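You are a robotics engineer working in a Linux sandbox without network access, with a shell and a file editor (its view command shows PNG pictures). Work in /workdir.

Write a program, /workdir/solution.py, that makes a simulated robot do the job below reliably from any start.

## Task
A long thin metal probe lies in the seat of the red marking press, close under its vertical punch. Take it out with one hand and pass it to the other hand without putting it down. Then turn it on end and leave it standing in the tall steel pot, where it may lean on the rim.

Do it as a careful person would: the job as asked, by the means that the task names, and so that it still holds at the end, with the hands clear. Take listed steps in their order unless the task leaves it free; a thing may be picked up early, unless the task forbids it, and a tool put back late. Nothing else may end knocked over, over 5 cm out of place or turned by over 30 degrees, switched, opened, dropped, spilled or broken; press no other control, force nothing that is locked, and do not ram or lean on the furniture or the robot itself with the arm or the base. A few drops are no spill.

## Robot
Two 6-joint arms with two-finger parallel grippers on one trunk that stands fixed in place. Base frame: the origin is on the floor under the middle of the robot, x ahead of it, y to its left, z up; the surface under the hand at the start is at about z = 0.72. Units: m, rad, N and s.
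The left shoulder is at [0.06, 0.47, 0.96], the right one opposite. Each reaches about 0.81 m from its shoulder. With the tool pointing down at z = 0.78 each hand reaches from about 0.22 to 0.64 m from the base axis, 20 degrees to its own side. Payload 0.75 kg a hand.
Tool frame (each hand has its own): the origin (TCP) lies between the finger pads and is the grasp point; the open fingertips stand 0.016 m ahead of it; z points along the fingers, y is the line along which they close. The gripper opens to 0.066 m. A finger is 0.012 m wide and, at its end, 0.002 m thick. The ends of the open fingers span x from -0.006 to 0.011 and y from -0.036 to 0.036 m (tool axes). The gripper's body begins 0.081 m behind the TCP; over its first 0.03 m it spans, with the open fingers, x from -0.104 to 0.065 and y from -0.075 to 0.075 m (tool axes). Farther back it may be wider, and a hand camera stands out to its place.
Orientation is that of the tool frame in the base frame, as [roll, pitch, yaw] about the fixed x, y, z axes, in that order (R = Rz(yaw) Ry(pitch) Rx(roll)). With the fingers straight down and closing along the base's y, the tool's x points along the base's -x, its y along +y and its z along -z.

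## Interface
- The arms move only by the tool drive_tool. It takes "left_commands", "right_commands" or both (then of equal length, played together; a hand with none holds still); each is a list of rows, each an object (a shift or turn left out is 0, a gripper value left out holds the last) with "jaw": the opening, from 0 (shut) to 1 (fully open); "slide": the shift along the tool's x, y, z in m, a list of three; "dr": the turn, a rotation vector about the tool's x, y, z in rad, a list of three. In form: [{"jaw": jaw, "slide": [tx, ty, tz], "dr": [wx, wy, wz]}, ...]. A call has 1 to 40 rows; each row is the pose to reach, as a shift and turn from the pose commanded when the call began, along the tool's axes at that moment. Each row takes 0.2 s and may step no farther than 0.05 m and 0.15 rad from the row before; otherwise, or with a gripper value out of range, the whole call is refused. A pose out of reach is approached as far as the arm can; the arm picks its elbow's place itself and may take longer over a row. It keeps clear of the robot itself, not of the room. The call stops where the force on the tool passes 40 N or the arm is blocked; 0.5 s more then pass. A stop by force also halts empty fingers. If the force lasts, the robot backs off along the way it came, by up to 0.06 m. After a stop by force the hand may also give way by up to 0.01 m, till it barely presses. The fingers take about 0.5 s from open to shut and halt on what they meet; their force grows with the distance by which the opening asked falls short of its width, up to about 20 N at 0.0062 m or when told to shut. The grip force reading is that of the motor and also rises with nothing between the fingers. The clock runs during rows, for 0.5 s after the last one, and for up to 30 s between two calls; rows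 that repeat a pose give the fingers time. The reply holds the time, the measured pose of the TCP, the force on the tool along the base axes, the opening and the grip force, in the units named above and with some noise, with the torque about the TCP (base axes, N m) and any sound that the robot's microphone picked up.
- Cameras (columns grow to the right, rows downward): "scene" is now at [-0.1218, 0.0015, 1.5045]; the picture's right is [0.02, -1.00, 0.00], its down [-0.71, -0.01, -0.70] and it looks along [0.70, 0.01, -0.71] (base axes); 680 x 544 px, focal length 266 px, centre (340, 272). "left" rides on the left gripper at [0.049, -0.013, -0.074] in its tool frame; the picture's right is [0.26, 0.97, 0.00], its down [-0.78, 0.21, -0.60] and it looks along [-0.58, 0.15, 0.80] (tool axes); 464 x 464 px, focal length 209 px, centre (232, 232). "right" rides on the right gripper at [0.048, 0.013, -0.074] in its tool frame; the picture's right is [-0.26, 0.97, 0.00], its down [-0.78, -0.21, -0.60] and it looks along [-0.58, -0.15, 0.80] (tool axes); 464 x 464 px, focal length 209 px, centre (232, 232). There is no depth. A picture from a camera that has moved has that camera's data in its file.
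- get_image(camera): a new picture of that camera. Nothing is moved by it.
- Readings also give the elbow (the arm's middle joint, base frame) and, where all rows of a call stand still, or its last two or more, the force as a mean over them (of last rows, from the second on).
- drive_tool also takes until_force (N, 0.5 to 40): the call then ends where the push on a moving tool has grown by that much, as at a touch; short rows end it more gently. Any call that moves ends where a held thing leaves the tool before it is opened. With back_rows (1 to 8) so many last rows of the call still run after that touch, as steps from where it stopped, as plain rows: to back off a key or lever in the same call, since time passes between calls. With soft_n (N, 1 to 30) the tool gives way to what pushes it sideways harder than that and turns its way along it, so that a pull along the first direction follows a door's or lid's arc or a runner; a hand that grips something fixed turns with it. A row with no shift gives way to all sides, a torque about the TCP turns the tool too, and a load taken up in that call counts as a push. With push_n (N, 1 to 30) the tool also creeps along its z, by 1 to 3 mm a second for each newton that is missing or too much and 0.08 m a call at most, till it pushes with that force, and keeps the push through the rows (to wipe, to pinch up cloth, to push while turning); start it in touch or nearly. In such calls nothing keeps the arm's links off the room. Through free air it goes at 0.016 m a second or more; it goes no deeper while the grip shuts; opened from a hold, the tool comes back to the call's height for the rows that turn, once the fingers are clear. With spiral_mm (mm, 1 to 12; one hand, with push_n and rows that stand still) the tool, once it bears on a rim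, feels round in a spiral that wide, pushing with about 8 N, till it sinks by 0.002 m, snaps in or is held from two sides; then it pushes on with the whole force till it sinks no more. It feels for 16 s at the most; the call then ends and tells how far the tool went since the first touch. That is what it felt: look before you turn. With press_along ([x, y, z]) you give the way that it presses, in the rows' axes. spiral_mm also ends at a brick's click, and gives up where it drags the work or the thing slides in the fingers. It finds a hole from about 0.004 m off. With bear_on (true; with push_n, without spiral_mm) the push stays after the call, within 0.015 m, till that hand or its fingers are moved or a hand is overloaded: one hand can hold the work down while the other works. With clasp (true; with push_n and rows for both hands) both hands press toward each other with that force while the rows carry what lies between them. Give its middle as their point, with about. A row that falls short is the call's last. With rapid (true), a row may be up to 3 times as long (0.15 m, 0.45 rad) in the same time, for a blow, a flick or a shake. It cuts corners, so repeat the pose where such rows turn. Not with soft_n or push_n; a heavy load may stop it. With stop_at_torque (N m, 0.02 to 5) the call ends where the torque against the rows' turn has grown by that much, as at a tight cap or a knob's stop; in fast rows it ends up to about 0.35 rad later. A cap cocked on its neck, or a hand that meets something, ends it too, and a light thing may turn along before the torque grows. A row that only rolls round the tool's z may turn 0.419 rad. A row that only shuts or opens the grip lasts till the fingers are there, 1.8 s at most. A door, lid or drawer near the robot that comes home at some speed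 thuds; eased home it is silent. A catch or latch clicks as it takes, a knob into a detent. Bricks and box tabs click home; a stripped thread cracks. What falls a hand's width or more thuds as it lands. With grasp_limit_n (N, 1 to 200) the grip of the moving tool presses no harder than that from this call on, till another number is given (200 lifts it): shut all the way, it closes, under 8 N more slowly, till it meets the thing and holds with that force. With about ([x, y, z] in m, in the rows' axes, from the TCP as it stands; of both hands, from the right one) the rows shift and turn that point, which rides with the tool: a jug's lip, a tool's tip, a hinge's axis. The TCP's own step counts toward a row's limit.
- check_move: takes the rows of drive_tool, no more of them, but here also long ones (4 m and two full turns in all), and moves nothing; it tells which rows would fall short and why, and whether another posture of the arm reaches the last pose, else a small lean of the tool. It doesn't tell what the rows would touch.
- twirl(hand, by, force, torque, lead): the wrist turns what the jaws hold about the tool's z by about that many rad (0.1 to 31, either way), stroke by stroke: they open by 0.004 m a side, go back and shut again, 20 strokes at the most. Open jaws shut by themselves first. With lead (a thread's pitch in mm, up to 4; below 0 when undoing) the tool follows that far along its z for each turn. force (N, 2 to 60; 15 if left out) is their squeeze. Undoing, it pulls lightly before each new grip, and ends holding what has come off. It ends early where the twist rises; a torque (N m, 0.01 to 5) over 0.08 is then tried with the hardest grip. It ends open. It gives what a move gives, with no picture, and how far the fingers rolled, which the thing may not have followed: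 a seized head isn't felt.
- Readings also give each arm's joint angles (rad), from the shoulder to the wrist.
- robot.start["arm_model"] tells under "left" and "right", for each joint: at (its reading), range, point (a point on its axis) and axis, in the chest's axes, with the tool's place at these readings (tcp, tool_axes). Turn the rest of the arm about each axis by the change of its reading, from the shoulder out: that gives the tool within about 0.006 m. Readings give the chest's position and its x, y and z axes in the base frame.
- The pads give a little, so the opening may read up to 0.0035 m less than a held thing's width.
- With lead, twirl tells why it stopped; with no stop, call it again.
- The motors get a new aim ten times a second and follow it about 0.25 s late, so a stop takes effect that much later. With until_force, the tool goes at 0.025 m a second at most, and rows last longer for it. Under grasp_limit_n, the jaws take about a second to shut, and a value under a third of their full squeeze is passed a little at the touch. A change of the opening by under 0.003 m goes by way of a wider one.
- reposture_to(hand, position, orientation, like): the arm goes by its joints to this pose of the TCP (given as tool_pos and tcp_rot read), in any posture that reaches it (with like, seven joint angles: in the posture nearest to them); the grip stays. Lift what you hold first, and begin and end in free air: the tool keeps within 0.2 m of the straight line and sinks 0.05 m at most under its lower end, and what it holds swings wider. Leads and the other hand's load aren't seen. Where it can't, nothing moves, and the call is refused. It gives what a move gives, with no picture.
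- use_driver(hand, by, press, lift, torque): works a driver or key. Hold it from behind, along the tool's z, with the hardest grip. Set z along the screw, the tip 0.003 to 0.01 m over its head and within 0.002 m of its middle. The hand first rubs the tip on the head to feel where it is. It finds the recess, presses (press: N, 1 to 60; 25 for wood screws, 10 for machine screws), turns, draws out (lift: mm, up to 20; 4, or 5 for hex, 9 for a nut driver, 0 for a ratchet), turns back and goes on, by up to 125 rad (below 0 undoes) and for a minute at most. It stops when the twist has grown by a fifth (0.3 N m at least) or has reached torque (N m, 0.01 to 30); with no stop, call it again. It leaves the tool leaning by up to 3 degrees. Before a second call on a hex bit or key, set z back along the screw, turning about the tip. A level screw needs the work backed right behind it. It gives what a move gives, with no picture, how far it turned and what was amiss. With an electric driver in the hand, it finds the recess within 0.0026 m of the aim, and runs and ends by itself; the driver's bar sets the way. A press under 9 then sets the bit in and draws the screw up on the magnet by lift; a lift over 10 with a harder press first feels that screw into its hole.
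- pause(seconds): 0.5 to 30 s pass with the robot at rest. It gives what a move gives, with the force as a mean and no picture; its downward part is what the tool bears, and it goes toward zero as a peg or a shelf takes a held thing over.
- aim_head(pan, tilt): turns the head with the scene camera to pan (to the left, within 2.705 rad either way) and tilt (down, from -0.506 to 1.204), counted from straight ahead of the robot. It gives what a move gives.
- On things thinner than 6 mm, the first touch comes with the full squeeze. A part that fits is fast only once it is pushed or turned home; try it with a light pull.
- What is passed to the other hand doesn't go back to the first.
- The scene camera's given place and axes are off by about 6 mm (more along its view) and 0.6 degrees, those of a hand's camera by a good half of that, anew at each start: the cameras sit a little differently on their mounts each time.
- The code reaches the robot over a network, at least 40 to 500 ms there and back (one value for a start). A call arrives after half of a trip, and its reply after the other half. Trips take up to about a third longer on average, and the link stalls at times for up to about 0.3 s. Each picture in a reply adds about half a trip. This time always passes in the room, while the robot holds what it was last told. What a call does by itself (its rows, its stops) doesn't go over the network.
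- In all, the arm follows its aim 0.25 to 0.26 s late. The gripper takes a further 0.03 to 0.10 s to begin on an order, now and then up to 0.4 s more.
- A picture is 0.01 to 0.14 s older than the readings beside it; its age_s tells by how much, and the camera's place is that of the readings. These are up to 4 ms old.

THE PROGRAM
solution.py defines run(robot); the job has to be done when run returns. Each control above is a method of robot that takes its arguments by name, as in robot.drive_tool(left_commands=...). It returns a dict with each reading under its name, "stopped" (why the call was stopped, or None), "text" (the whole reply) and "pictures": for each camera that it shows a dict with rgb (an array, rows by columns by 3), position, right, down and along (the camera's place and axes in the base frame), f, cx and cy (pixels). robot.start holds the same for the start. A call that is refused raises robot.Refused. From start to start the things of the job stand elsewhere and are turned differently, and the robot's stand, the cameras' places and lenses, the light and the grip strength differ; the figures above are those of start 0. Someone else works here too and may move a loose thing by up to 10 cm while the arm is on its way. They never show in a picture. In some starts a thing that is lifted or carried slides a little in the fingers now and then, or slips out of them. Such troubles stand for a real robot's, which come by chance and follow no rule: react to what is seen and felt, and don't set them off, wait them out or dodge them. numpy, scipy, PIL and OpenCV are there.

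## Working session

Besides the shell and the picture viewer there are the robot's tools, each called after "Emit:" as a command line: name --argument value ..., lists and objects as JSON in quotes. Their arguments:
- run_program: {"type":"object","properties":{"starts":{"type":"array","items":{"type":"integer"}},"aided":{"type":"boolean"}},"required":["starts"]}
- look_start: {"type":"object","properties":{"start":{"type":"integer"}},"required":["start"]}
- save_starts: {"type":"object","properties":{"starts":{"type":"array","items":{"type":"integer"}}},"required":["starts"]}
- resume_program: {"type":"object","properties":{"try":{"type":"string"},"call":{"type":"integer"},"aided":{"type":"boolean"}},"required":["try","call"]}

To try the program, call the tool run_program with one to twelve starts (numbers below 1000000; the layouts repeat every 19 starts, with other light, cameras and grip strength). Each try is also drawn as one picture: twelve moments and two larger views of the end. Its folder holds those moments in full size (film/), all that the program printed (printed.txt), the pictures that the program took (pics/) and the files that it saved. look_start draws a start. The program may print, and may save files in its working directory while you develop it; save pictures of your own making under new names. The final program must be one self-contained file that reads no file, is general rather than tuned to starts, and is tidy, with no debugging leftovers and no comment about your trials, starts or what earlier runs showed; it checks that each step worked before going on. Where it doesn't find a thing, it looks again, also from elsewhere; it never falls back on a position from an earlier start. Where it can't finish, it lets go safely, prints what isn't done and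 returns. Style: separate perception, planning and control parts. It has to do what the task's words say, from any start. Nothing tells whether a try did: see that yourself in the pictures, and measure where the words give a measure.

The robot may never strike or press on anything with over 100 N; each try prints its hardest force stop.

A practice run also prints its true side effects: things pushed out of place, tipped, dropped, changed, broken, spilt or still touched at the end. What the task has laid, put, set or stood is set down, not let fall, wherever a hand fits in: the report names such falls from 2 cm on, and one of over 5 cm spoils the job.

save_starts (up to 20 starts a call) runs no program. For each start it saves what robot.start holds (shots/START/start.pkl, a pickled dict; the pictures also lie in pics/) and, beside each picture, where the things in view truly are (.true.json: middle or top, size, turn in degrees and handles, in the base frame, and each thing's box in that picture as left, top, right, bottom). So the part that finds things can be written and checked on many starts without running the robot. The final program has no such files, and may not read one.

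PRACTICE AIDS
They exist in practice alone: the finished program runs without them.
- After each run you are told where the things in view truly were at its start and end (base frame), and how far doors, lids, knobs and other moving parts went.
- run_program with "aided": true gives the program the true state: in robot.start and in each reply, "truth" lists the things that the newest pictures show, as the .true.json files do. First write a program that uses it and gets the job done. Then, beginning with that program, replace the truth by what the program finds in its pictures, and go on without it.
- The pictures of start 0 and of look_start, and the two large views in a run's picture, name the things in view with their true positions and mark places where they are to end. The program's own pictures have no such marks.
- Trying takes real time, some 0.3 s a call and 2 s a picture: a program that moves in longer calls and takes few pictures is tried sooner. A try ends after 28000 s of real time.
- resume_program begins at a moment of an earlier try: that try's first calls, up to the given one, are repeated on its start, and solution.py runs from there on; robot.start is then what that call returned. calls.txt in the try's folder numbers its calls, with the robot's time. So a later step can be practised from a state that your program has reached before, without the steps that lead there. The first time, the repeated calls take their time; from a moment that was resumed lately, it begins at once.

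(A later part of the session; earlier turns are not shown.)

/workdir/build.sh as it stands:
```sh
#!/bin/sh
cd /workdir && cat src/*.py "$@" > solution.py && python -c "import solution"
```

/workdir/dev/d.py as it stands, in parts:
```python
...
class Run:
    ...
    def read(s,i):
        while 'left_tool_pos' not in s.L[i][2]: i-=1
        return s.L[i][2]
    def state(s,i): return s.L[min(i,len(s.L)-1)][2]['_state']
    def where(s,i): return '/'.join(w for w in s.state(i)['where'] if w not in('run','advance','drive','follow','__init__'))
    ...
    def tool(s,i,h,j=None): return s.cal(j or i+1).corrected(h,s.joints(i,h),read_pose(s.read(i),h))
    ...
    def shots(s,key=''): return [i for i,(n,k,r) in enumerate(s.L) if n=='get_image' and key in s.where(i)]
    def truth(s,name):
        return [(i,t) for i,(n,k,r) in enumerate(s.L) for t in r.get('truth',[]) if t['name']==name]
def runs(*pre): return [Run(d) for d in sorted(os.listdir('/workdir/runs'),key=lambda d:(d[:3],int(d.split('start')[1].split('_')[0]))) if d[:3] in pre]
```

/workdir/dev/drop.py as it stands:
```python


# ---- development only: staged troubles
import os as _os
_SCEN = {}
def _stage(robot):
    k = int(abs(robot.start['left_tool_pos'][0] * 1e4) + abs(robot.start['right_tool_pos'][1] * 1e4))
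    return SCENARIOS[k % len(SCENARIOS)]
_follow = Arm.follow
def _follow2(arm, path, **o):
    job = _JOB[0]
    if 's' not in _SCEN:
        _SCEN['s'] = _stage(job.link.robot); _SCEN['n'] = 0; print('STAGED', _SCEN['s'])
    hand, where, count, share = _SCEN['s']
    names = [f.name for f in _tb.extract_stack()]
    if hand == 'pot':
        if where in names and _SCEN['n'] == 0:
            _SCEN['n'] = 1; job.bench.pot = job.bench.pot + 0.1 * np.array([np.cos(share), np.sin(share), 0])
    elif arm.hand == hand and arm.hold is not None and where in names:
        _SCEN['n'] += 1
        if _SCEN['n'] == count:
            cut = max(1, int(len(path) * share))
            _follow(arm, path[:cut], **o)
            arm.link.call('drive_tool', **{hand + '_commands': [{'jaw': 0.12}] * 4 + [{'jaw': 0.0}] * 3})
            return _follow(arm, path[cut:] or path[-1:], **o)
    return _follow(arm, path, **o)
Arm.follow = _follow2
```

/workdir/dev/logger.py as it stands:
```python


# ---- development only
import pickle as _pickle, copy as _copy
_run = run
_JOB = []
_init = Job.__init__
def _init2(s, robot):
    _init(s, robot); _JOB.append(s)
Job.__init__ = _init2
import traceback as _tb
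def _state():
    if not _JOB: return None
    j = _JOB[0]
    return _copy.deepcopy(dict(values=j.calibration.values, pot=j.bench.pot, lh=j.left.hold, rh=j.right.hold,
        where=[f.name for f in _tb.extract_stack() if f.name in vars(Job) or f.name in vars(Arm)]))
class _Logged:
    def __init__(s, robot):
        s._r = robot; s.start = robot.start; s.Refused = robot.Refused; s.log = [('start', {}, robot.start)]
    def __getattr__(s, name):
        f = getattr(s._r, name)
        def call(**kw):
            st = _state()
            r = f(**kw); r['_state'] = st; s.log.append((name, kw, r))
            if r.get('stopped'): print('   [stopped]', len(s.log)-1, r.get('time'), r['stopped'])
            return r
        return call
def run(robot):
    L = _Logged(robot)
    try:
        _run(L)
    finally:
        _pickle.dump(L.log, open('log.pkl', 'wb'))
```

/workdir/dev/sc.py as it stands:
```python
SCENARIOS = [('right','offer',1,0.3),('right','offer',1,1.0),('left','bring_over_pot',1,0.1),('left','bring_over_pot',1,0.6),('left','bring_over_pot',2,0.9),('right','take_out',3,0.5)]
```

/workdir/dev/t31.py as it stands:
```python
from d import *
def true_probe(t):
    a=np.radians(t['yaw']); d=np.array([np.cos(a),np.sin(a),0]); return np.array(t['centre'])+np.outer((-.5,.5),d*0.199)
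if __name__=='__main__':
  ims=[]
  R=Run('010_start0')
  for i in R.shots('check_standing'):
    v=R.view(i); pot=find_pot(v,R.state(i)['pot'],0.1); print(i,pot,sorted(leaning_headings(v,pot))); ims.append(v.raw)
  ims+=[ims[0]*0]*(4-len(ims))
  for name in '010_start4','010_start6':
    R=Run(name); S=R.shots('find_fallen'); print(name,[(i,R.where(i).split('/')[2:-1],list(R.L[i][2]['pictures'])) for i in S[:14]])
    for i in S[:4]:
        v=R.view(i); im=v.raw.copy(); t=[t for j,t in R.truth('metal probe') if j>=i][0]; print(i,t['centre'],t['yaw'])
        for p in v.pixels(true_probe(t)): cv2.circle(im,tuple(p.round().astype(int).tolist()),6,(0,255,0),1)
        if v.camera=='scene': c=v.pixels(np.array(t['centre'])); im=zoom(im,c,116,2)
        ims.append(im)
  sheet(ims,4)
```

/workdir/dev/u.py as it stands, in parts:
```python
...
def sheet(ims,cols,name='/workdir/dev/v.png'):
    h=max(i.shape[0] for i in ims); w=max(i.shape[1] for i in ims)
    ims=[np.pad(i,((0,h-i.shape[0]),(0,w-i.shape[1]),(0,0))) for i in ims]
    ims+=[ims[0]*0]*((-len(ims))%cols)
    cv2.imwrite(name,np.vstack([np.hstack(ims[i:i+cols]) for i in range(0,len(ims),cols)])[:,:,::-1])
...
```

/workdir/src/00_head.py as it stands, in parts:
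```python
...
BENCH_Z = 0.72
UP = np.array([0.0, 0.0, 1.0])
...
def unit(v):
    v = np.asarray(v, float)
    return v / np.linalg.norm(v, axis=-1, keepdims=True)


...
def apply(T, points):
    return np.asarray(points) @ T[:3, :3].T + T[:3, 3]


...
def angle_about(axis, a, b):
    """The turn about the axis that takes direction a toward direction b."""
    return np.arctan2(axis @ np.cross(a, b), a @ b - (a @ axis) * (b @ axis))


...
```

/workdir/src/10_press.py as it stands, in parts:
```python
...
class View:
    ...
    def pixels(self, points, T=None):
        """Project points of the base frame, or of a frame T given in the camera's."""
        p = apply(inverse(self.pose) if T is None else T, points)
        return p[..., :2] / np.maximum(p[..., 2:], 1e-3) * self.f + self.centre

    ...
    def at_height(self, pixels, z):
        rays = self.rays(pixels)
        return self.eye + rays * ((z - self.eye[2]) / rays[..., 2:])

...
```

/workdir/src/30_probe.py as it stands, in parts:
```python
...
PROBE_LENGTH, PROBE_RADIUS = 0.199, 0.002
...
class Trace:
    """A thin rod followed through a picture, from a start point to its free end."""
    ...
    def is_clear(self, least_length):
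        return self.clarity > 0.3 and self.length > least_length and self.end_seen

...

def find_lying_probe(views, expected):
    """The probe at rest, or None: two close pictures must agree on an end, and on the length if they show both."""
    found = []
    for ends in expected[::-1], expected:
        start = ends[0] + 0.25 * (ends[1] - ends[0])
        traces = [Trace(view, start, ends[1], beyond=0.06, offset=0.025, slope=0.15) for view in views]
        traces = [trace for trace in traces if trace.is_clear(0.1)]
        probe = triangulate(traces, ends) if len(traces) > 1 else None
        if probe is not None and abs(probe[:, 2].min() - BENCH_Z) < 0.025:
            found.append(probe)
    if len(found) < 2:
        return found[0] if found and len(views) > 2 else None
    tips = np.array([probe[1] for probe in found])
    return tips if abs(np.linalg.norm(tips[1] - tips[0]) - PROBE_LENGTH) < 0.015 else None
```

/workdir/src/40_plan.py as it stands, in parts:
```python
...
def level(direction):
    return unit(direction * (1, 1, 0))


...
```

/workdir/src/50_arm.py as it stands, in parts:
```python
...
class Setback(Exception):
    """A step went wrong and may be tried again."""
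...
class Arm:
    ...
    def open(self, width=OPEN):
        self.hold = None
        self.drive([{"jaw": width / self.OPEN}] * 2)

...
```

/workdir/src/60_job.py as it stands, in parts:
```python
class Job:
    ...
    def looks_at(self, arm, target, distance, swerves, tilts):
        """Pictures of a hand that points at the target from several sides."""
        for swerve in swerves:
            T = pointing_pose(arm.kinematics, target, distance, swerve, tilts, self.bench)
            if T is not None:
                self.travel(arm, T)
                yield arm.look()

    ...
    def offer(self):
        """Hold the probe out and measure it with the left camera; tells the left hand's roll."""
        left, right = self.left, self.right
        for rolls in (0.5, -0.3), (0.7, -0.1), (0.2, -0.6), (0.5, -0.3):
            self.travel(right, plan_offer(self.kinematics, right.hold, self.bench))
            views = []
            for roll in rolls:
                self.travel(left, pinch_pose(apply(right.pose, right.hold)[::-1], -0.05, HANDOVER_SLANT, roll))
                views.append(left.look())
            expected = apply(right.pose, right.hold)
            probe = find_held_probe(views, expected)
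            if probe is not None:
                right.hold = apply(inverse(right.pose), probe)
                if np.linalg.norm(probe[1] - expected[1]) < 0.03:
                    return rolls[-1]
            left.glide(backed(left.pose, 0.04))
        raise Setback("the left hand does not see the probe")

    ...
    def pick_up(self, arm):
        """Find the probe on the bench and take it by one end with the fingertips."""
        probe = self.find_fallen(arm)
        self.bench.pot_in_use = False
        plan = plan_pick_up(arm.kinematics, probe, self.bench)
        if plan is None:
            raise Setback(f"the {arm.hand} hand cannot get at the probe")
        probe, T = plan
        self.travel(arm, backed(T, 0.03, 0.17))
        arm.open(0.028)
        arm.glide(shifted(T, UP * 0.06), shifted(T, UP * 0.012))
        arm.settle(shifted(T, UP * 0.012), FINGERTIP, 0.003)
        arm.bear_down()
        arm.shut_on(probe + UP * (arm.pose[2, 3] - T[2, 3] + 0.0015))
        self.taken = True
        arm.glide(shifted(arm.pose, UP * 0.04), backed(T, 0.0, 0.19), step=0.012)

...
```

```bash
cd /workdir && python - <<'EOF'
p='src/30_probe.py'; s=open(p).read()
a=s.index('def find_lying_probe')
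s=s[:a]+'''def find_lying_probe(view, expected):
    """The probe on the bench, from a close picture, or None unless its ends are seen the right way apart."""
    traces = [Trace(view, 0.75 * first + 0.25 * last, last, beyond=0.06, offset=0.025, slope=0.15)
              for first, last in (expected[::-1], expected)]
    if not all(trace.is_clear(0.1) for trace in traces):
        return None
    ends = view.at_height(view.pixels([trace.ends[1] for trace in traces]), BENCH_Z + PROBE_RADIUS)
    if abs(np.linalg.norm(ends[1] - ends[0]) - PROBE_LENGTH) > 0.02:
        return None
    return ends.mean(0) + np.outer((-0.5, 0.5), unit(ends[1] - ends[0]) * PROBE_LENGTH)


'''
open(p,'w').write(s)
p='src/60_job.py'; s=open(p).read()
s=s.replace('''                views = []
                for view in self.looks_at(arm, guess.mean(0), 0.24, (-0.9, 0.9, 0.0), (0.35, 0.55, 0.75)):
                    views.append(view)
                    probe = find_lying_probe(views, guess)
''','''                for view in self.looks_at(arm, guess.mean(0), 0.24, (0.0, -0.9, 0.9), (0.2, 0.45, 0.7)):
                    probe = find_lying_probe(view, guess)
''').replace("arm.open(0.028)","arm.open(0.032)")
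open(p,'w').write(s)
EOF
cd dev && cat > t39.py <<'EOF'
from t31 import *
for R in runs('010','011'):
    S=[i for i in R.shots('find_fallen') if 'scene' not in R.L[i][2]['pictures']][:9]
    if not S: continue
    t=[t for j,t in R.truth('metal probe') if j>=S[0]][0]; tp=true_probe(t); al=unit(tp[1]-tp[0]); out=[]
    for i in S:
        p=find_lying_probe(R.view(i),tp+0.015*al+(0.004,0.004,0))
        out.append('-' if p is None else str((np.r_[(p-tp).mean(0)@al,(p-tp)@np.cross(UP,al)]*1e3).round().astype(int)))
    print(R.name,*out)
EOF
python t39.py; cd ..; ./build.sh dev/logger.py dev/drop.py dev/sc.py
```

```text
010_start1 - - [ 6 -2  4] [3 0 3]
010_start3 [-14   6   7] [-12   6   6] [-15   6   6] [-12   6   6]
010_start4 - - - - - - - - -
010_start6 [ 0 11  6] - - [4 9 7] - - [2 9 7] - [3 9 7]
010_start13 [-5  3  6] [-3  4  6]
011_start0 [4 5 6] [5 5 7]
011_start4 [5 1 4] [ 1 -3 -1] [6 1 5] [ 2 -3  0] [6 1 6] [ 0 -3  0] [6 1 5] [ 1 -3  0] [6 1 6]
011_start5 [-2  4  7] - [-9  2  4] [-3  0  1] - [-3  0  1] - [-3  4  6] -
011_start6 - [4 8 7] [3 9 5]
011_start8 [3 1 1] [ 1 -3 -2] [3 1 2] [ 1 -3 -2] [3 0 1] [ 1 -3 -3] [2 1 2] [ 1 -3 -2] [2 1 2]
```

Emit:
run_program --starts '[4,5,8]' --aided true

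```text
start 4: the program ran to its end; ended at 226 s after 113 calls; force stops 0; side effects: none; picture: runs/012_start4/film.png
truly, at the start (base frame, m): metal probe middle [0.58, -0.435, 0.762], turned -90.0 degrees; steel pot middle [0.34, 0.171, 0.775], turned 31.0 degrees; lid middle [0.615, 0.04, 0.863], turned -90.0 degrees; press lever middle [0.584, -0.469, 1.01], turned to -0.0 degrees (shut 0.0, open 85.0); oil bottle middle [0.615, 0.04, 0.794], turned -90.0 degrees; chip brush middle [0.433, 0.26, 0.727], turned -84.0 degrees; press ram middle [0.58, -0.435, 0.892], slid to -0.0 (shut 0.0, open 0.038); collet middle [0.6, 0.11, 0.738], turned -90.0 degrees; collet middle [0.6, 0.217, 0.741], turned -90.0 degrees; oilstone middle [0.51, 0.3, 0.731], turned -95.0 degrees; emergency stop middle [0.725, 0.035, 0.824], slid to 0.0 (shut 0.0, open 0.008); collet middle [0.6, 0.253, 0.741], turned -90.0 degrees; collet rack middle [0.6, 0.235, 0.731], turned -90.0 degrees; spindle stop button middle [0.72, 0.095, 0.804], slid to -0.0 (shut 0.0, open 0.004); spindle start button middle [0.72, 0.145, 0.804], slid to -0.0 (shut 0.0, open 0.004); spindle speed dial middle [0.722, -0.04, 0.807], turned to 60.0 degrees (shut 0.0, open 120.0)
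truly, at the end (base frame, m): metal probe middle [0.359, 0.176, 0.816], turned -155.0 degrees; steel pot middle [0.34, 0.171, 0.775], turned 31.0 degrees; press lever middle [0.584, -0.469, 1.01], turned to -0.0 degrees (shut 0.0, open 85.0); steel cup middle [0.235, 0.625, 0.745], turned -90.0 degrees; press ram middle [0.58, -0.435, 0.892], slid to -0.0 (shut 0.0, open 0.038); spanner middle [0.285, 0.425, 0.725], turned -90.0 degrees; probe rest middle [0.545, 0.57, 0.736], turned -90.0 degrees
truly, parts that move: press lever turns from 0 (shut) to 85 (open) degrees: -0 at the start, -0 to -0 on the way, -0 at the end; press ram slides from 0 (shut) to 38 (open) mm: -0 at the start, -0 to -0 on the way, -0 at the end; emergency stop slides from 0 (shut) to 8 (open) mm: 0 at the start, 0 to 0 on the way, 0 at the end; spindle stop button slides from 0 (shut) to 4 (open) mm: -0 at the start, -0 to -0 on the way, -0 at the end; spindle start button slides from 0 (shut) to 4 (open) mm: -0 at the start, -0 to -0 on the way, -0 at the end; spindle speed dial turns from 0 (shut) to 120 (open) degrees: 60 at the start, 60 to 60 on the way, 60 at the end; probe feed button slides from 0 (shut) to 4 (open) mm: -0 at the start, -0 to -0 on the way, -0 at the end; clamp valve turns from 0 (shut) to 60 (open) degrees: 0 at the start, 0 to 0 on the way, 0 at the end
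STAGED ('left', 'bring_over_pot', 2, 0.9)
Setback: the probe slipped out of the left hand.
Done: the probe stands in the pot.

start 5: the program ran to its end; ended at 237 s after 101 calls; force stops 0; side effects: none; picture: runs/012_start5/film.png
truly, at the start (base frame, m): metal probe middle [0.63, -0.385, 0.762], turned -90.0 degrees; steel pot middle [0.406, 0.303, 0.775], turned 177.0 degrees; chip brush middle [0.483, 0.31, 0.727], turned -84.0 degrees; lid middle [0.665, 0.092, 0.863], turned -90.0 degrees; press ram middle [0.63, -0.385, 0.892], slid to -0.0 (shut 0.0, open 0.038); oil bottle middle [0.665, 0.092, 0.794], turned -90.0 degrees; press lever middle [0.634, -0.419, 1.01], turned to -0.0 degrees (shut 0.0, open 85.0); oilstone middle [0.56, 0.35, 0.731], turned -95.0 degrees; collet middle [0.65, 0.162, 0.738], turned -90.0 degrees; left bench drawer middle [0.332, 0.277, 0.603], slid to 0.0 (shut 0.0, open 0.34); spanner middle [0.335, 0.475, 0.725], turned -90.0 degrees; collet middle [0.65, 0.269, 0.741], turned -90.0 degrees
truly, at the end (base frame, m): metal probe middle [0.399, 0.277, 0.825], turned -99.0 degrees; steel pot middle [0.406, 0.303, 0.775], turned 177.0 degrees; steel cup middle [0.285, 0.675, 0.745], turned -90.0 degrees; spanner middle [0.335, 0.475, 0.725], turned -90.0 degrees; press lever middle [0.634, -0.419, 1.01], turned to -0.0 degrees (shut 0.0, open 85.0); press ram middle [0.63, -0.385, 0.892], slid to -0.0 (shut 0.0, open 0.038); probe rest middle [0.595, 0.62, 0.736], turned -90.0 degrees
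truly, parts that move: press ram slides from 0 (shut) to 38 (open) mm: -0 at the start, -0 to -0 on the way, -0 at the end; press lever turns from 0 (shut) to 85 (open) degrees: -0 at the start, -0 to -0 on the way, -0 at the end; left bench drawer slides from 0 (shut) to 340 (open) mm: 0 at the start, 0 to 0 on the way, 0 at the end; spindle start button slides from 0 (shut) to 4 (open) mm: -0 at the start, -0 to -0 on the way, -0 at the end; spindle stop button slides from 0 (shut) to 4 (open) mm: -0 at the start, -0 to -0 on the way, -0 at the end; emergency stop slides from 0 (shut) to 8 (open) mm: 0 at the start, 0 to 0 on the way, 0 at the end; spindle speed dial turns from 0 (shut) to 120 (open) degrees: 60 at the start, 60 to 60 on the way, 60 at the end; probe feed button slides from 0 (shut) to 4 (open) mm: -0 at the start, -0 to -0 on the way, -0 at the end
STAGED ('left', 'bring_over_pot', 2, 0.9)
Setback: the probe slipped out of the left hand.
Done: the probe stands in the pot.

start 8: the program ran to its end; ended at 218 s after 95 calls; force stops 0; side effects: none; picture: runs/012_start8/film.png
truly, at the start (base frame, m): metal probe middle [0.68, -0.235, 0.762], turned -90.0 degrees; steel pot middle [0.483, 0.215, 0.775], turned 57.0 degrees; lid middle [0.715, 0.243, 0.863], turned -90.0 degrees; right bench drawer middle [0.382, -0.038, 0.603], slid to 0.0 (shut 0.0, open 0.34)
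truly, at the end (base frame, m): metal probe middle [0.499, 0.226, 0.816], turned -139.0 degrees; steel pot middle [0.483, 0.215, 0.775], turned 57.0 degrees; spanner middle [0.385, 0.625, 0.725], turned -90.0 degrees; chip brush middle [0.533, 0.46, 0.727], turned -84.0 degrees; steel cup middle [0.335, 0.825, 0.745], turned -90.0 degrees; oilstone middle [0.61, 0.5, 0.731], turned -95.0 degrees
truly, parts that move: right bench drawer slides from 0 (shut) to 340 (open) mm: 0 at the start, 0 to 0 on the way, 0 at the end; emergency stop slides from 0 (shut) to 8 (open) mm: 0 at the start, 0 to 0 on the way, 0 at the end; spindle speed dial turns from 0 (shut) to 120 (open) degrees: 60 at the start, 60 to 60 on the way, 60 at the end; probe feed button slides from 0 (shut) to 4 (open) mm: -0 at the start, -0 to -0 on the way, -0 at the end; press ram slides from 0 (shut) to 38 (open) mm: -0 at the start, -0 to -0 on the way, -0 at the end; press lever turns from 0 (shut) to 85 (open) degrees: -0 at the start, -0 to -0 on the way, -0 at the end; clamp valve turns from 0 (shut) to 60 (open) degrees: 0 at the start, 0 to 0 on the way, 0 at the end; air supply valve turns from 0 (shut) to 90 (open) degrees: 90 at the start, 90 to 90 on the way, 90 at the end
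STAGED ('left', 'bring_over_pot', 2, 0.9)
Setback: the probe slipped out of the left hand.
Done: the probe stands in the pot.
```

```bash
cd /workdir/dev && cat > t40.py <<'EOF'
from t31 import *
R=Run(sys.argv[1]); ims=[]
last=max(i for i in range(1,len(R.L)) if 'put_in_pot' in R.where(i))
for i in range(last-14,len(R.L)):
    nm,kw,r=R.L[i]; st=R.state(i)
    tr={t['name']:t for t in r.get('truth',[])}
    s=''
    if 'left_commands' in kw:
        T=R.tool(i,'left'); s=f"tcp {T[:3,3]} z {T[:3,2]} w {r['left_grip_width']} F {r['left_force']}"
        if st['lh'] is not None: s+=f" foot {apply(T,st['lh'][1])} mid {apply(T,st['lh'].mean(0))}"
    elif 'metal probe' in tr: s=f"TRUE {tr['metal probe']['centre']} {tr['metal probe']['yaw']} hold {None if st['lh'] is None else st['lh'].ravel()}"
    print(i,R.where(i),s)
    if nm=='get_image': ims.append(cv2.resize(R.view(i).raw,(400,400),interpolation=cv2.INTER_AREA))
sheet(ims,4)
EOF
python t40.py 012_start5
```

```text
81 put_in_pot/bring_over_pot/travel/swing tcp [0.401 0.209 1.032] z [-0.358 -0.924 -0.13 ] w 0.0026 F [-15.8, 2.0, 0.4] foot [0.395 0.268 0.905] mid [0.396 0.219 0.991]
82 put_in_pot/bring_over_pot/travel/swing tcp [0.421 0.221 1.045] z [-0.285 -0.958 -0.035] w 0.0026 F [-17.3, 1.0, 1.5] foot [0.433 0.26  0.911] mid [0.422 0.224 1.003]
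83 put_in_pot/bring_over_pot/glide tcp [0.429 0.241 0.995] z [-0.263 -0.964 -0.046] w 0.0026 F [3.5, -1.7, 6.3] foot [0.44  0.282 0.861] mid [0.43  0.245 0.953]
84 put_in_pot/bring_over_pot/track_pot/look TRUE [0.435, 0.235, 0.947] -108.0 hold [-0.051  0.     0.032  0.135  0.    -0.036]
85 put_in_pot/bring_over_pot/track_pot/scene TRUE [0.435, 0.236, 0.947] -108.0 hold [-0.051  0.     0.032  0.135  0.    -0.036]
86 put_in_pot/bring_over_pot/glide tcp [0.385 0.269 0.984] z [-0.259 -0.964 -0.056] w 0.0026 F [15.5, -2.0, -7.4] foot [0.397 0.311 0.851] mid [0.386 0.273 0.942]
87 put_in_pot/bring_over_pot/track_pot/look TRUE [0.392, 0.264, 0.936] -110.0 hold [-0.051  0.     0.032  0.135  0.    -0.036]
88 put_in_pot/bring_over_pot/track_pot/scene TRUE [0.392, 0.264, 0.936] -110.0 hold [-0.051  0.     0.032  0.135  0.    -0.036]
89 put_in_pot/glide tcp [0.387 0.283 0.926] z [-0.258 -0.966  0.023] w 0.0026 F [-13.0, -2.3, 5.4] foot [0.394 0.315 0.79 ] mid [0.387 0.284 0.884]
90 put_in_pot/look TRUE [0.393, 0.274, 0.879] -108.0 hold [-0.051  0.     0.032  0.135  0.    -0.036]
91 put_in_pot/scene TRUE [0.393, 0.275, 0.879] -108.0 hold [-0.051  0.     0.032  0.135  0.    -0.036]
92 put_in_pot/glide tcp [0.392 0.296 0.884] z [-0.256 -0.964  0.075] w 0.0026 F [-12.9, -1.6, 7.1] foot [0.398 0.321 0.746] mid [0.392 0.294 0.842]
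93 put_in_pot/glide tcp [0.395 0.295 0.873] z [-0.255 -0.963  0.083] w 0.0026 F [-11.5, -1.6, 18.4] foot [0.403 0.319 0.735] mid [0.395 0.294 0.831]
94 put_in_pot/open tcp [0.392 0.296 0.865] z [-0.263 -0.962  0.075] w 0.0659 F [-9.3, 0.0, 8.1]
95 put_in_pot/glide tcp [0.407 0.362 0.898] z [-0.257 -0.963  0.079] w 0.0659 F [-4.1, -1.2, -8.1]
96 check_standing/looks_at/travel/swing tcp [0.357 0.477 1.051] z [ 0.145 -0.736 -0.661] w 0.0659 F [13.7, 6.4, 1.6]
97 check_standing/looks_at/travel/swing tcp [0.359 0.456 0.994] z [ 0.179 -0.698 -0.693] w 0.0659 F [1.9, 2.1, 7.5]
98 check_standing/looks_at/look TRUE [0.399, 0.277, 0.825] -99.0 hold None
99 check_standing/looks_at/travel/swing tcp [0.261 0.377 1.005] z [ 0.672 -0.322 -0.666] w 0.0659 F [9.8, -2.6, 6.6]
100 check_standing/looks_at/look TRUE [0.399, 0.277, 0.825] -99.0 hold None
101 withdraw/rest/travel/swing tcp [0.291 0.558 1.041] z [-0.071  0.031 -0.997] w 0.0659 F [-10.7, -3.7, -9.3]
```

View /workdir/dev/v.png

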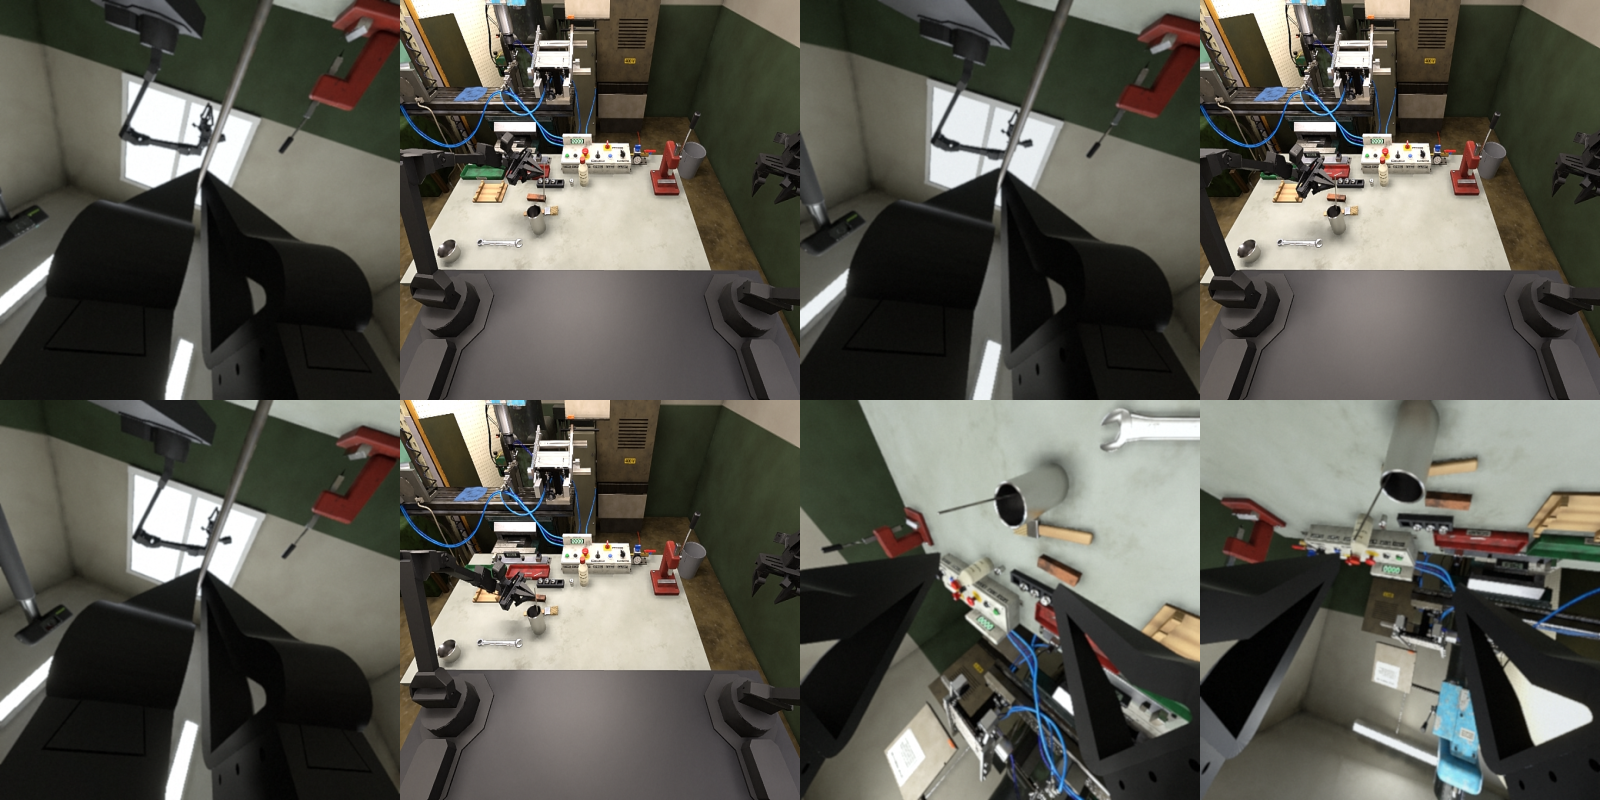

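```bash
cd /workdir/dev && cat > t41.py <<'EOF'
from t31 import *
for R in runs(*sys.argv[1:]):
    O=[i for i in range(1,len(R.L)) if R.where(i)=='put_in_pot/open']
    if not O: continue
    o=O[-1]; t=R.truth('metal probe')[-1][1]; p=R.truth('steel pot')[-1][1]; d=np.array(t['centre'])-p['centre']
    k=max(i for i in range(o) if i and R.where(i)=='put_in_pot/look'); tt=[x for j,x in R.truth('metal probe') if j<=k+1][-1]
    h=R.state(o-1)['lh']; err=np.array(tt['centre'])-apply(R.tool(k,'left'),h.mean(0))
    P=apply(R.tool(o-1,'left'),h)+err; out=level(P[0]-P[1]); foot=P[1]-p['centre']; rim=P[1]+(P[0]-P[1])*(0.83-P[1,2])/(P[0,2]-P[1,2])-p['centre']
    print(R.name.ljust(12),f"end r {np.linalg.norm(d[:2])*1e3:.0f} z {t['centre'][2]:.3f} | foot z {P[1,2]:.3f} out {foot@out*1e3:.0f} side {foot@np.cross(UP,out)*1e3:.0f} at rim r {np.linalg.norm(rim[:2])*1e3:.0f} lean {np.degrees(np.arccos(unit(P[0]-P[1])[2])):.0f} Fz {R.L[o-2][2]['left_force'][2]:.0f}>{R.L[o-1][2]['left_force'][2]:.0f} sank {(R.tool(o-1,'left')[2,3]-R.tool(o,'left')[2,3])*1e3:.0f} turn {np.degrees(angle_about(UP,out,level(d))):.0f}")
EOF
python t41.py 008 009 010 011 012
```

```text
Traceback (most recent call last):
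  File "/workdir/dev/t41.py", line 9, in <module>
    print(R.name.ljust(12),f"end r {np.linalg.norm(d[:2])*1e3:.0f} z {t['centre'][2]:.3f} | foot z {P[1,2]:.3f} out {foot@out*1e3:.0f} side {foot@np.cross(UP,out)*1e3:.0f} at rim r {np.linalg.norm(rim[:2])*1e3:.0f} lean {np.degrees(np.arccos(unit(P[0]-P[1])[2])):.0f} Fz {R.L[o-2][2]['left_force'][2]:.0f}>{R.L[o-1][2]['left_force'][2]:.0f} sank {(R.tool(o-1,'left')[2,3]-R.tool(o,'left')[2,3])*1e3:.0f} turn {np.degrees(angle_about(UP,out,level(d))):.0f}")
                                                                                                                                                                                                                                                                                                                   ~~~~~~~~~~~^^^^^^^^^^^^^^
KeyError: 'left_force'
```

```bash
cd /workdir/dev && sed -i "s/R.L\[o-2\]\[2\]/R.read(o-2)/; s/R.L\[o-1\]\[2\]/R.read(o-1)/" t41.py && python t41.py 008 009 010 011 012
```

```text
008_start3   end r 20 z 0.816 | foot z 0.720 out -8 side -1 at rim r 24 lean 16 Fz 5>5 sank -0 turn -3
008_start6   end r 20 z 0.815 | foot z 0.719 out -8 side 2 at rim r 25 lean 16 Fz 7>7 sank 3 turn 5
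008_start8   end r 19 z 0.816 | foot z 0.720 out -9 side -2 at rim r 23 lean 16 Fz 6>6 sank 0 turn -6
008_start10  end r 19 z 0.815 | foot z 0.719 out -9 side -2 at rim r 23 lean 16 Fz 6>6 sank 0 turn -6
008_start11  end r 20 z 0.816 | foot z 0.720 out -8 side 4 at rim r 24 lean 16 Fz 6>6 sank 1 turn 12
008_start12  end r 20 z 0.815 | foot z 0.719 out -7 side 3 at rim r 24 lean 16 Fz 6>6 sank 0 turn 8
008_start13  end r 20 z 0.815 | foot z 0.720 out -8 side 0 at rim r 24 lean 16 Fz 6>6 sank 1 turn 1
008_start14  end r 20 z 0.815 | foot z 0.719 out -8 side -0 at rim r 24 lean 16 Fz 7>7 sank 2 turn -0
008_start16  end r 19 z 0.815 | foot z 0.719 out -8 side -2 at rim r 24 lean 16 Fz 7>7 sank 1 turn -7
008_start17  end r 19 z 0.816 | foot z 0.720 out -9 side 4 at rim r 23 lean 16 Fz 8>8 sank 2 turn 11
008_start18  end r 20 z 0.815 | foot z 0.720 out -8 side -0 at rim r 24 lean 16 Fz 5>5 sank 0 turn -1
008_start19  end r 19 z 0.816 | foot z 0.720 out -8 side 0 at rim r 23 lean 16 Fz 6>6 sank 3 turn 0
009_start12  end r 20 z 0.815 | foot z 0.687 out -22 side 1 at rim r 19 lean 16 Fz 5>7 sank 0 turn 9
009_start13  end r 19 z 0.816 | foot z 0.686 out -23 side -0 at rim r 19 lean 16 Fz 6>7 sank -0 turn 6
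009_start20  end r 19 z 0.815 | foot z 0.692 out -20 side -1 at rim r 20 lean 16 Fz 7>8 sank 1 turn -8
009_start21  end r 19 z 0.815 | foot z 0.687 out -24 side 0 at rim r 17 lean 16 Fz 6>6 sank 1 turn 3
009_start22  end r 19 z 0.816 | foot z 0.686 out -28 side 2 at rim r 13 lean 16 Fz -1>5 sank 0 turn -2
009_start23  end r 19 z 0.816 | foot z 0.687 out -22 side 1 at rim r 19 lean 16 Fz 6>7 sank 2 turn 1
009_start24  end r 19 z 0.815 | foot z 0.690 out -23 side 1 at rim r 18 lean 16 Fz 5>6 sank 1 turn -8
009_start25  end r 20 z 0.815 | foot z 0.688 out -22 side 7 at rim r 20 lean 16 Fz -1>5 sank 1 turn -3
009_start26  end r 19 z 0.816 | foot z 0.686 out -29 side -3 at rim r 13 lean 16 Fz 5>9 sank 2 turn -5
009_start27  end r 19 z 0.816 | foot z 0.687 out -29 side -1 at rim r 12 lean 16 Fz 5>5 sank 2 turn -5
010_start1   end r 19 z 0.815 | foot z 0.693 out -25 side 1 at rim r 14 lean 16 Fz 8>8 sank 0 turn -9
010_start3   end r 20 z 0.815 | foot z 0.683 out -21 side -2 at rim r 21 lean 16 Fz -1>5 sank 1 turn -9
010_start6   end r 20 z 0.816 | foot z 0.688 out -28 side -2 at rim r 14 lean 16 Fz -1>9 sank 6 turn -0
010_start13  end r 20 z 0.816 | foot z 0.734 out -12 side -3 at rim r 15 lean 16 Fz 5>6 sank 0 turn -11
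011_start0   end r 20 z 0.815 | foot z 0.730 out -10 side 6 at rim r 20 lean 16 Fz 7>9 sank -2 turn 6
011_start6   end r 20 z 0.815 | foot z 0.689 out -34 side 2 at rim r 11 lean 17 Fz -2>13 sank 11 turn -5
011_start11  end r 19 z 0.816 | foot z 0.685 out -27 side -7 at rim r 19 lean 17 Fz 4>15 sank 13 turn -8
012_start4   end r 20 z 0.816 | foot z 0.731 out -6 side -10 at rim r 24 lean 16 Fz 5>6 sank 3 turn -1
012_start5   end r 27 z 0.825 | foot z 0.730 out -8 side 1 at rim r 20 lean 16 Fz 7>18 sank 8 turn 3
012_start8   end r 19 z 0.816 | foot z 0.729 out -5 side -7 at rim r 25 lean 16 Fz 4>5 sank 2 turn 5
```

```bash
cd /workdir && cat > dev/sc2.py <<'EOF'
SCENARIOS = [('pot','offer',0,0.0),('pot','offer',0,1.57),('pot','offer',0,3.14),('pot','offer',0,4.7),('fail','put_in_pot',0,0),('fail','hand_over',0,0)]
def _failing(name):
    f = getattr(Job, name)
    def g(job):
        if _SCEN['s'][:2] == ('fail', name): raise Setback('staged failure')
        return f(job)
    setattr(Job, name, g)
_failing('put_in_pot'); _failing('hand_over')
EOF
./build.sh dev/logger.py dev/drop.py dev/sc2.py
```

```text
(no output)
```

Emit:
run_program --starts '[1,6,13,16,8,3]' --aided true

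```text
start 1: the program ran to its end; ended at 156 s after 76 calls; force stops 0; side effects: none; picture: runs/013_start1/film.png
truly, at the start (base frame, m): metal probe middle [0.63, -0.385, 0.762], turned -90.0 degrees; steel pot middle [0.37, 0.3, 0.775], turned -80.0 degrees; lid middle [0.665, 0.094, 0.863], turned -90.0 degrees; chip brush middle [0.483, 0.31, 0.727], turned -84.0 degrees; oil bottle middle [0.665, 0.094, 0.794], turned -90.0 degrees; press lever middle [0.634, -0.419, 1.01], turned to -0.0 degrees (shut 0.0, open 85.0); collet middle [0.65, 0.164, 0.738], turned -90.0 degrees; press ram middle [0.63, -0.385, 0.892], slid to -0.0 (shut 0.0, open 0.038); oilstone middle [0.56, 0.35, 0.731], turned -95.0 degrees; left bench drawer middle [0.332, 0.277, 0.603], slid to 0.0 (shut 0.0, open 0.34); collet middle [0.65, 0.271, 0.741], turned -90.0 degrees
truly, at the end (base frame, m): metal probe middle [0.352, 0.293, 0.815], turned 26.0 degrees; steel pot middle [0.37, 0.3, 0.775], turned -80.0 degrees; steel cup middle [0.285, 0.675, 0.745], turned -90.0 degrees; spanner middle [0.335, 0.475, 0.725], turned -90.0 degrees; press lever middle [0.634, -0.419, 1.01], turned to -0.0 degrees (shut 0.0, open 85.0); press ram middle [0.63, -0.385, 0.892], slid to -0.0 (shut 0.0, open 0.038); probe rest middle [0.595, 0.62, 0.736], turned -90.0 degrees
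truly, parts that move: press lever turns from 0 (shut) to 85 (open) degrees: -0 at the start, -0 to -0 on the way, -0 at the end; press ram slides from 0 (shut) to 38 (open) mm: -0 at the start, -0 to -0 on the way, -0 at the end; left bench drawer slides from 0 (shut) to 340 (open) mm: 0 at the start, 0 to 0 on the way, 0 at the end; spindle start button slides from 0 (shut) to 4 (open) mm: -0 at the start, -0 to -0 on the way, -0 at the end; spindle stop button slides from 0 (shut) to 4 (open) mm: -0 at the start, -0 to -0 on the way, -0 at the end; emergency stop slides from 0 (shut) to 8 (open) mm: 0 at the start, 0 to 0 on the way, 0 at the end; spindle speed dial turns from 0 (shut) to 120 (open) degrees: 60 at the start, 60 to 60 on the way, 60 at the end; probe feed button slides from 0 (shut) to 4 (open) mm: -0 at the start, -0 to -0 on the way, -0 at the end
STAGED ('pot', 'offer', 0, 0.0)
Done: the probe stands in the pot.

start 6: the program ran to its end; ended at 140 s after 71 calls; force stops 0; side effects: none; picture: runs/013_start6/film.png
truly, at the start (base frame, m): metal probe middle [0.668, -0.223, 0.762], turned -135.0 degrees; steel pot middle [0.697, 0.214, 0.775], turned -34.0 degrees
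truly, at the end (base frame, m): metal probe middle [0.678, 0.22, 0.816], turned -15.0 degrees; steel pot middle [0.697, 0.214, 0.775], turned -34.0 degrees
truly, parts that move: press lever turns from 0 (shut) to 85 (open) degrees: -0 at the start, -0 to -0 on the way, -0 at the end; press ram slides from 0 (shut) to 38 (open) mm: -0 at the start, -0 to -0 on the way, -0 at the end; air supply valve turns from 0 (shut) to 90 (open) degrees: 90 at the start, 90 to 90 on the way, 90 at the end; right bench drawer slides from 0 (shut) to 340 (open) mm: 0 at the start, 0 to 0 on the way, 0 at the end; pressure knob turns from 0 (shut) to 180 (open) degrees: 90 at the start, 90 to 90 on the way, 90 at the end; clamp valve turns from 0 (shut) to 60 (open) degrees: 0 at the start, 0 to 0 on the way, 0 at the end; probe feed button slides from 0 (shut) to 4 (open) mm: -0 at the start, -0 to -0 on the way, -0 at the end; left bench drawer slides from 0 (shut) to 340 (open) mm: 0 at the start, 0 to 0 on the way, 0 at the end
STAGED ('pot', 'offer', 0, 1.57)
Done: the probe stands in the pot.

start 13: the program ran to its end; ended at 151 s after 66 calls; force stops 0; side effects: none; picture: runs/013_start13/film.png
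truly, at the start (base frame, m): metal probe middle [0.68, -0.235, 0.762], turned -90.0 degrees; steel pot middle [0.43, 0.202, 0.775], turned -28.0 degrees; lid middle [0.715, -0.013, 0.863], turned -90.0 degrees; right bench drawer middle [0.382, -0.038, 0.603], slid to 0.0 (shut 0.0, open 0.34)
truly, at the end (base frame, m): metal probe middle [0.428, 0.221, 0.816], turned -91.0 degrees; steel pot middle [0.43, 0.202, 0.775], turned -28.0 degrees; spanner middle [0.385, 0.625, 0.725], turned -90.0 degrees; steel cup middle [0.335, 0.825, 0.745], turned -90.0 degrees; chip brush middle [0.533, 0.46, 0.727], turned -84.0 degrees; oilstone middle [0.61, 0.5, 0.731], turned -95.0 degrees
truly, parts that move: right bench drawer slides from 0 (shut) to 340 (open) mm: 0 at the start, 0 to 0 on the way, 0 at the end; emergency stop slides from 0 (shut) to 8 (open) mm: 0 at the start, 0 to 0 on the way, 0 at the end; spindle speed dial turns from 0 (shut) to 120 (open) degrees: 60 at the start, 60 to 60 on the way, 60 at the end; spindle stop button slides from 0 (shut) to 4 (open) mm: -0 at the start, -0 to -0 on the way, -0 at the end; press ram slides from 0 (shut) to 38 (open) mm: -0 at the start, -0 to -0 on the way, -0 at the end; press lever turns from 0 (shut) to 85 (open) degrees: -0 at the start, -0 to -0 on the way, -0 at the end; clamp valve turns from 0 (shut) to 60 (open) degrees: 0 at the start, 0 to 0 on the way, 0 at the end; probe feed button slides from 0 (shut) to 4 (open) mm: -0 at the start, -0 to -0 on the way, -0 at the end
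STAGED ('pot', 'offer', 0, 3.14)
Done: the probe stands in the pot.

start 16: the program ran to its end; ended at 135 s after 69 calls; force stops 0; side effects: none; picture: runs/013_start16/film.png
truly, at the start (base frame, m): metal probe middle [0.68, -0.335, 0.762], turned -90.0 degrees; steel pot middle [0.43, 0.127, 0.775], turned 174.0 degrees; lid middle [0.617, -0.025, 0.863], turned -90.0 degrees; oil bottle middle [0.617, -0.025, 0.794], turned -90.0 degrees; collet middle [0.602, 0.045, 0.738], turned -90.0 degrees; collet middle [0.602, 0.152, 0.741], turned -90.0 degrees; collet middle [0.602, 0.188, 0.741], turned -90.0 degrees; collet rack middle [0.602, 0.17, 0.731], turned -90.0 degrees; collet middle [0.602, 0.225, 0.741], turned -90.0 degrees; chip brush middle [0.533, 0.36, 0.727], turned -84.0 degrees
truly, at the end (base frame, m): metal probe middle [0.437, 0.145, 0.815], turned -107.0 degrees; steel pot middle [0.43, 0.127, 0.775], turned 174.0 degrees; spanner middle [0.385, 0.525, 0.725], turned -90.0 degrees; steel cup middle [0.335, 0.725, 0.745], turned -90.0 degrees; press lever middle [0.684, -0.369, 1.01], turned to -0.0 degrees (shut 0.0, open 85.0)
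truly, parts that move: press lever turns from 0 (shut) to 85 (open) degrees: -0 at the start, -0 to -0 on the way, -0 at the end; spindle stop button slides from 0 (shut) to 4 (open) mm: -0 at the start, -0 to -0 on the way, -0 at the end; spindle start button slides from 0 (shut) to 4 (open) mm: -0 at the start, -0 to -0 on the way, -0 at the end; emergency stop slides from 0 (shut) to 8 (open) mm: 0 at the start, 0 to 0 on the way, 0 at the end; spindle speed dial turns from 0 (shut) to 120 (open) degrees: 60 at the start, 60 to 60 on the way, 60 at the end; clamp valve turns from 0 (shut) to 60 (open) degrees: 0 at the start, 0 to 0 on the way, 0 at the end; probe feed button slides from 0 (shut) to 4 (open) mm: -0 at the start, -0 to -0 on the way, -0 at the end; press ram slides from 0 (shut) to 38 (open) mm: -0 at the start, -0 to -0 on the way, -0 at the end
STAGED ('pot', 'offer', 0, 4.7)
Done: the probe stands in the pot.

start 8: the program ran to its end; ended at 131 s after 59 calls; force stops 0; side effects: none; picture: runs/013_start8/film.png
truly, at the start (base frame, m): metal probe middle [0.68, -0.235, 0.762], turned -90.0 degrees; steel pot middle [0.483, 0.215, 0.775], turned 57.0 degrees; lid middle [0.715, 0.243, 0.863], turned -90.0 degrees; right bench drawer middle [0.382, -0.038, 0.603], slid to 0.0 (shut 0.0, open 0.34)
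truly, at the end (base frame, m): metal probe middle [0.433, -0.118, 0.722], turned -89.0 degrees; steel pot middle [0.483, 0.215, 0.775], turned 57.0 degrees; spanner middle [0.385, 0.625, 0.725], turned -90.0 degrees; steel cup middle [0.335, 0.825, 0.745], turned -90.0 degrees; chip brush middle [0.533, 0.46, 0.727], turned -84.0 degrees
truly, parts that move: right bench drawer slides from 0 (shut) to 340 (open) mm: 0 at the start, 0 to 0 on the way, 0 at the end; emergency stop slides from 0 (shut) to 8 (open) mm: 0 at the start, 0 to 0 on the way, 0 at the end; spindle speed dial turns from 0 (shut) to 120 (open) degrees: 60 at the start, 60 to 60 on the way, 60 at the end; probe feed button slides from 0 (shut) to 4 (open) mm: -0 at the start, -0 to -0 on the way, -0 at the end; press ram slides from 0 (shut) to 38 (open) mm: -0 at the start, -0 to -0 on the way, -0 at the end; press lever turns from 0 (shut) to 85 (open) degrees: -0 at the start, -0 to -0 on the way, -0 at the end; clamp valve turns from 0 (shut) to 60 (open) degrees: 0 at the start, 0 to 0 on the way, 0 at the end; air supply valve turns from 0 (shut) to 90 (open) degrees: 90 at the start, 90 to 90 on the way, 90 at the end
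STAGED ('fail', 'put_in_pot', 0, 0)
Setback: staged failure.
Setback: staged failure.
Setback: staged failure.
Setback: staged failure.
Setback: staged failure.
Setback: staged failure.
Setback: staged failure.
Setback: staged failure.
Not done: standing it in the pot.

start 3: the program ran to its end; ended at 109 s after 50 calls; force stops 0; side effects: none; picture: runs/013_start3/film.png
truly, at the start (base frame, m): metal probe middle [0.668, -0.223, 0.762], turned -135.0 degrees; steel pot middle [0.709, 0.216, 0.775], turned -74.0 degrees
truly, at the end (base frame, m): metal probe middle [0.548, 0.031, 0.722], turned -150.0 degrees; steel pot middle [0.709, 0.216, 0.775], turned -74.0 degrees
truly, parts that move: press lever turns from 0 (shut) to 85 (open) degrees: -0 at the start, -0 to -0 on the way, -0 at the end; press ram slides from 0 (shut) to 38 (open) mm: -0 at the start, -0 to -0 on the way, -0 at the end; right bench drawer slides from 0 (shut) to 340 (open) mm: 0 at the start, 0 to 0 on the way, 0 at the end; air supply valve turns from 0 (shut) to 90 (open) degrees: 90 at the start, 90 to 90 on the way, 90 at the end; pressure knob turns from 0 (shut) to 180 (open) degrees: 90 at the start, 90 to 90 on the way, 90 at the end; clamp valve turns from 0 (shut) to 60 (open) degrees: 0 at the start, 0 to 0 on the way, 0 at the end; probe feed button slides from 0 (shut) to 4 (open) mm: -0 at the start, -0 to -0 on the way, -0 at the end
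STAGED ('fail', 'hand_over', 0, 0)
Setback: staged failure.
Setback: staged failure.
Setback: staged failure.
Setback: staged failure.
Setback: staged failure.
Setback: staged failure.
Setback: staged failure.
Setback: staged failure.
Not done: passing it to the other hand, standing it in the pot.
```

```bash
cd /workdir && ./build.sh dev/logger.py
```

```text
(no output)
```

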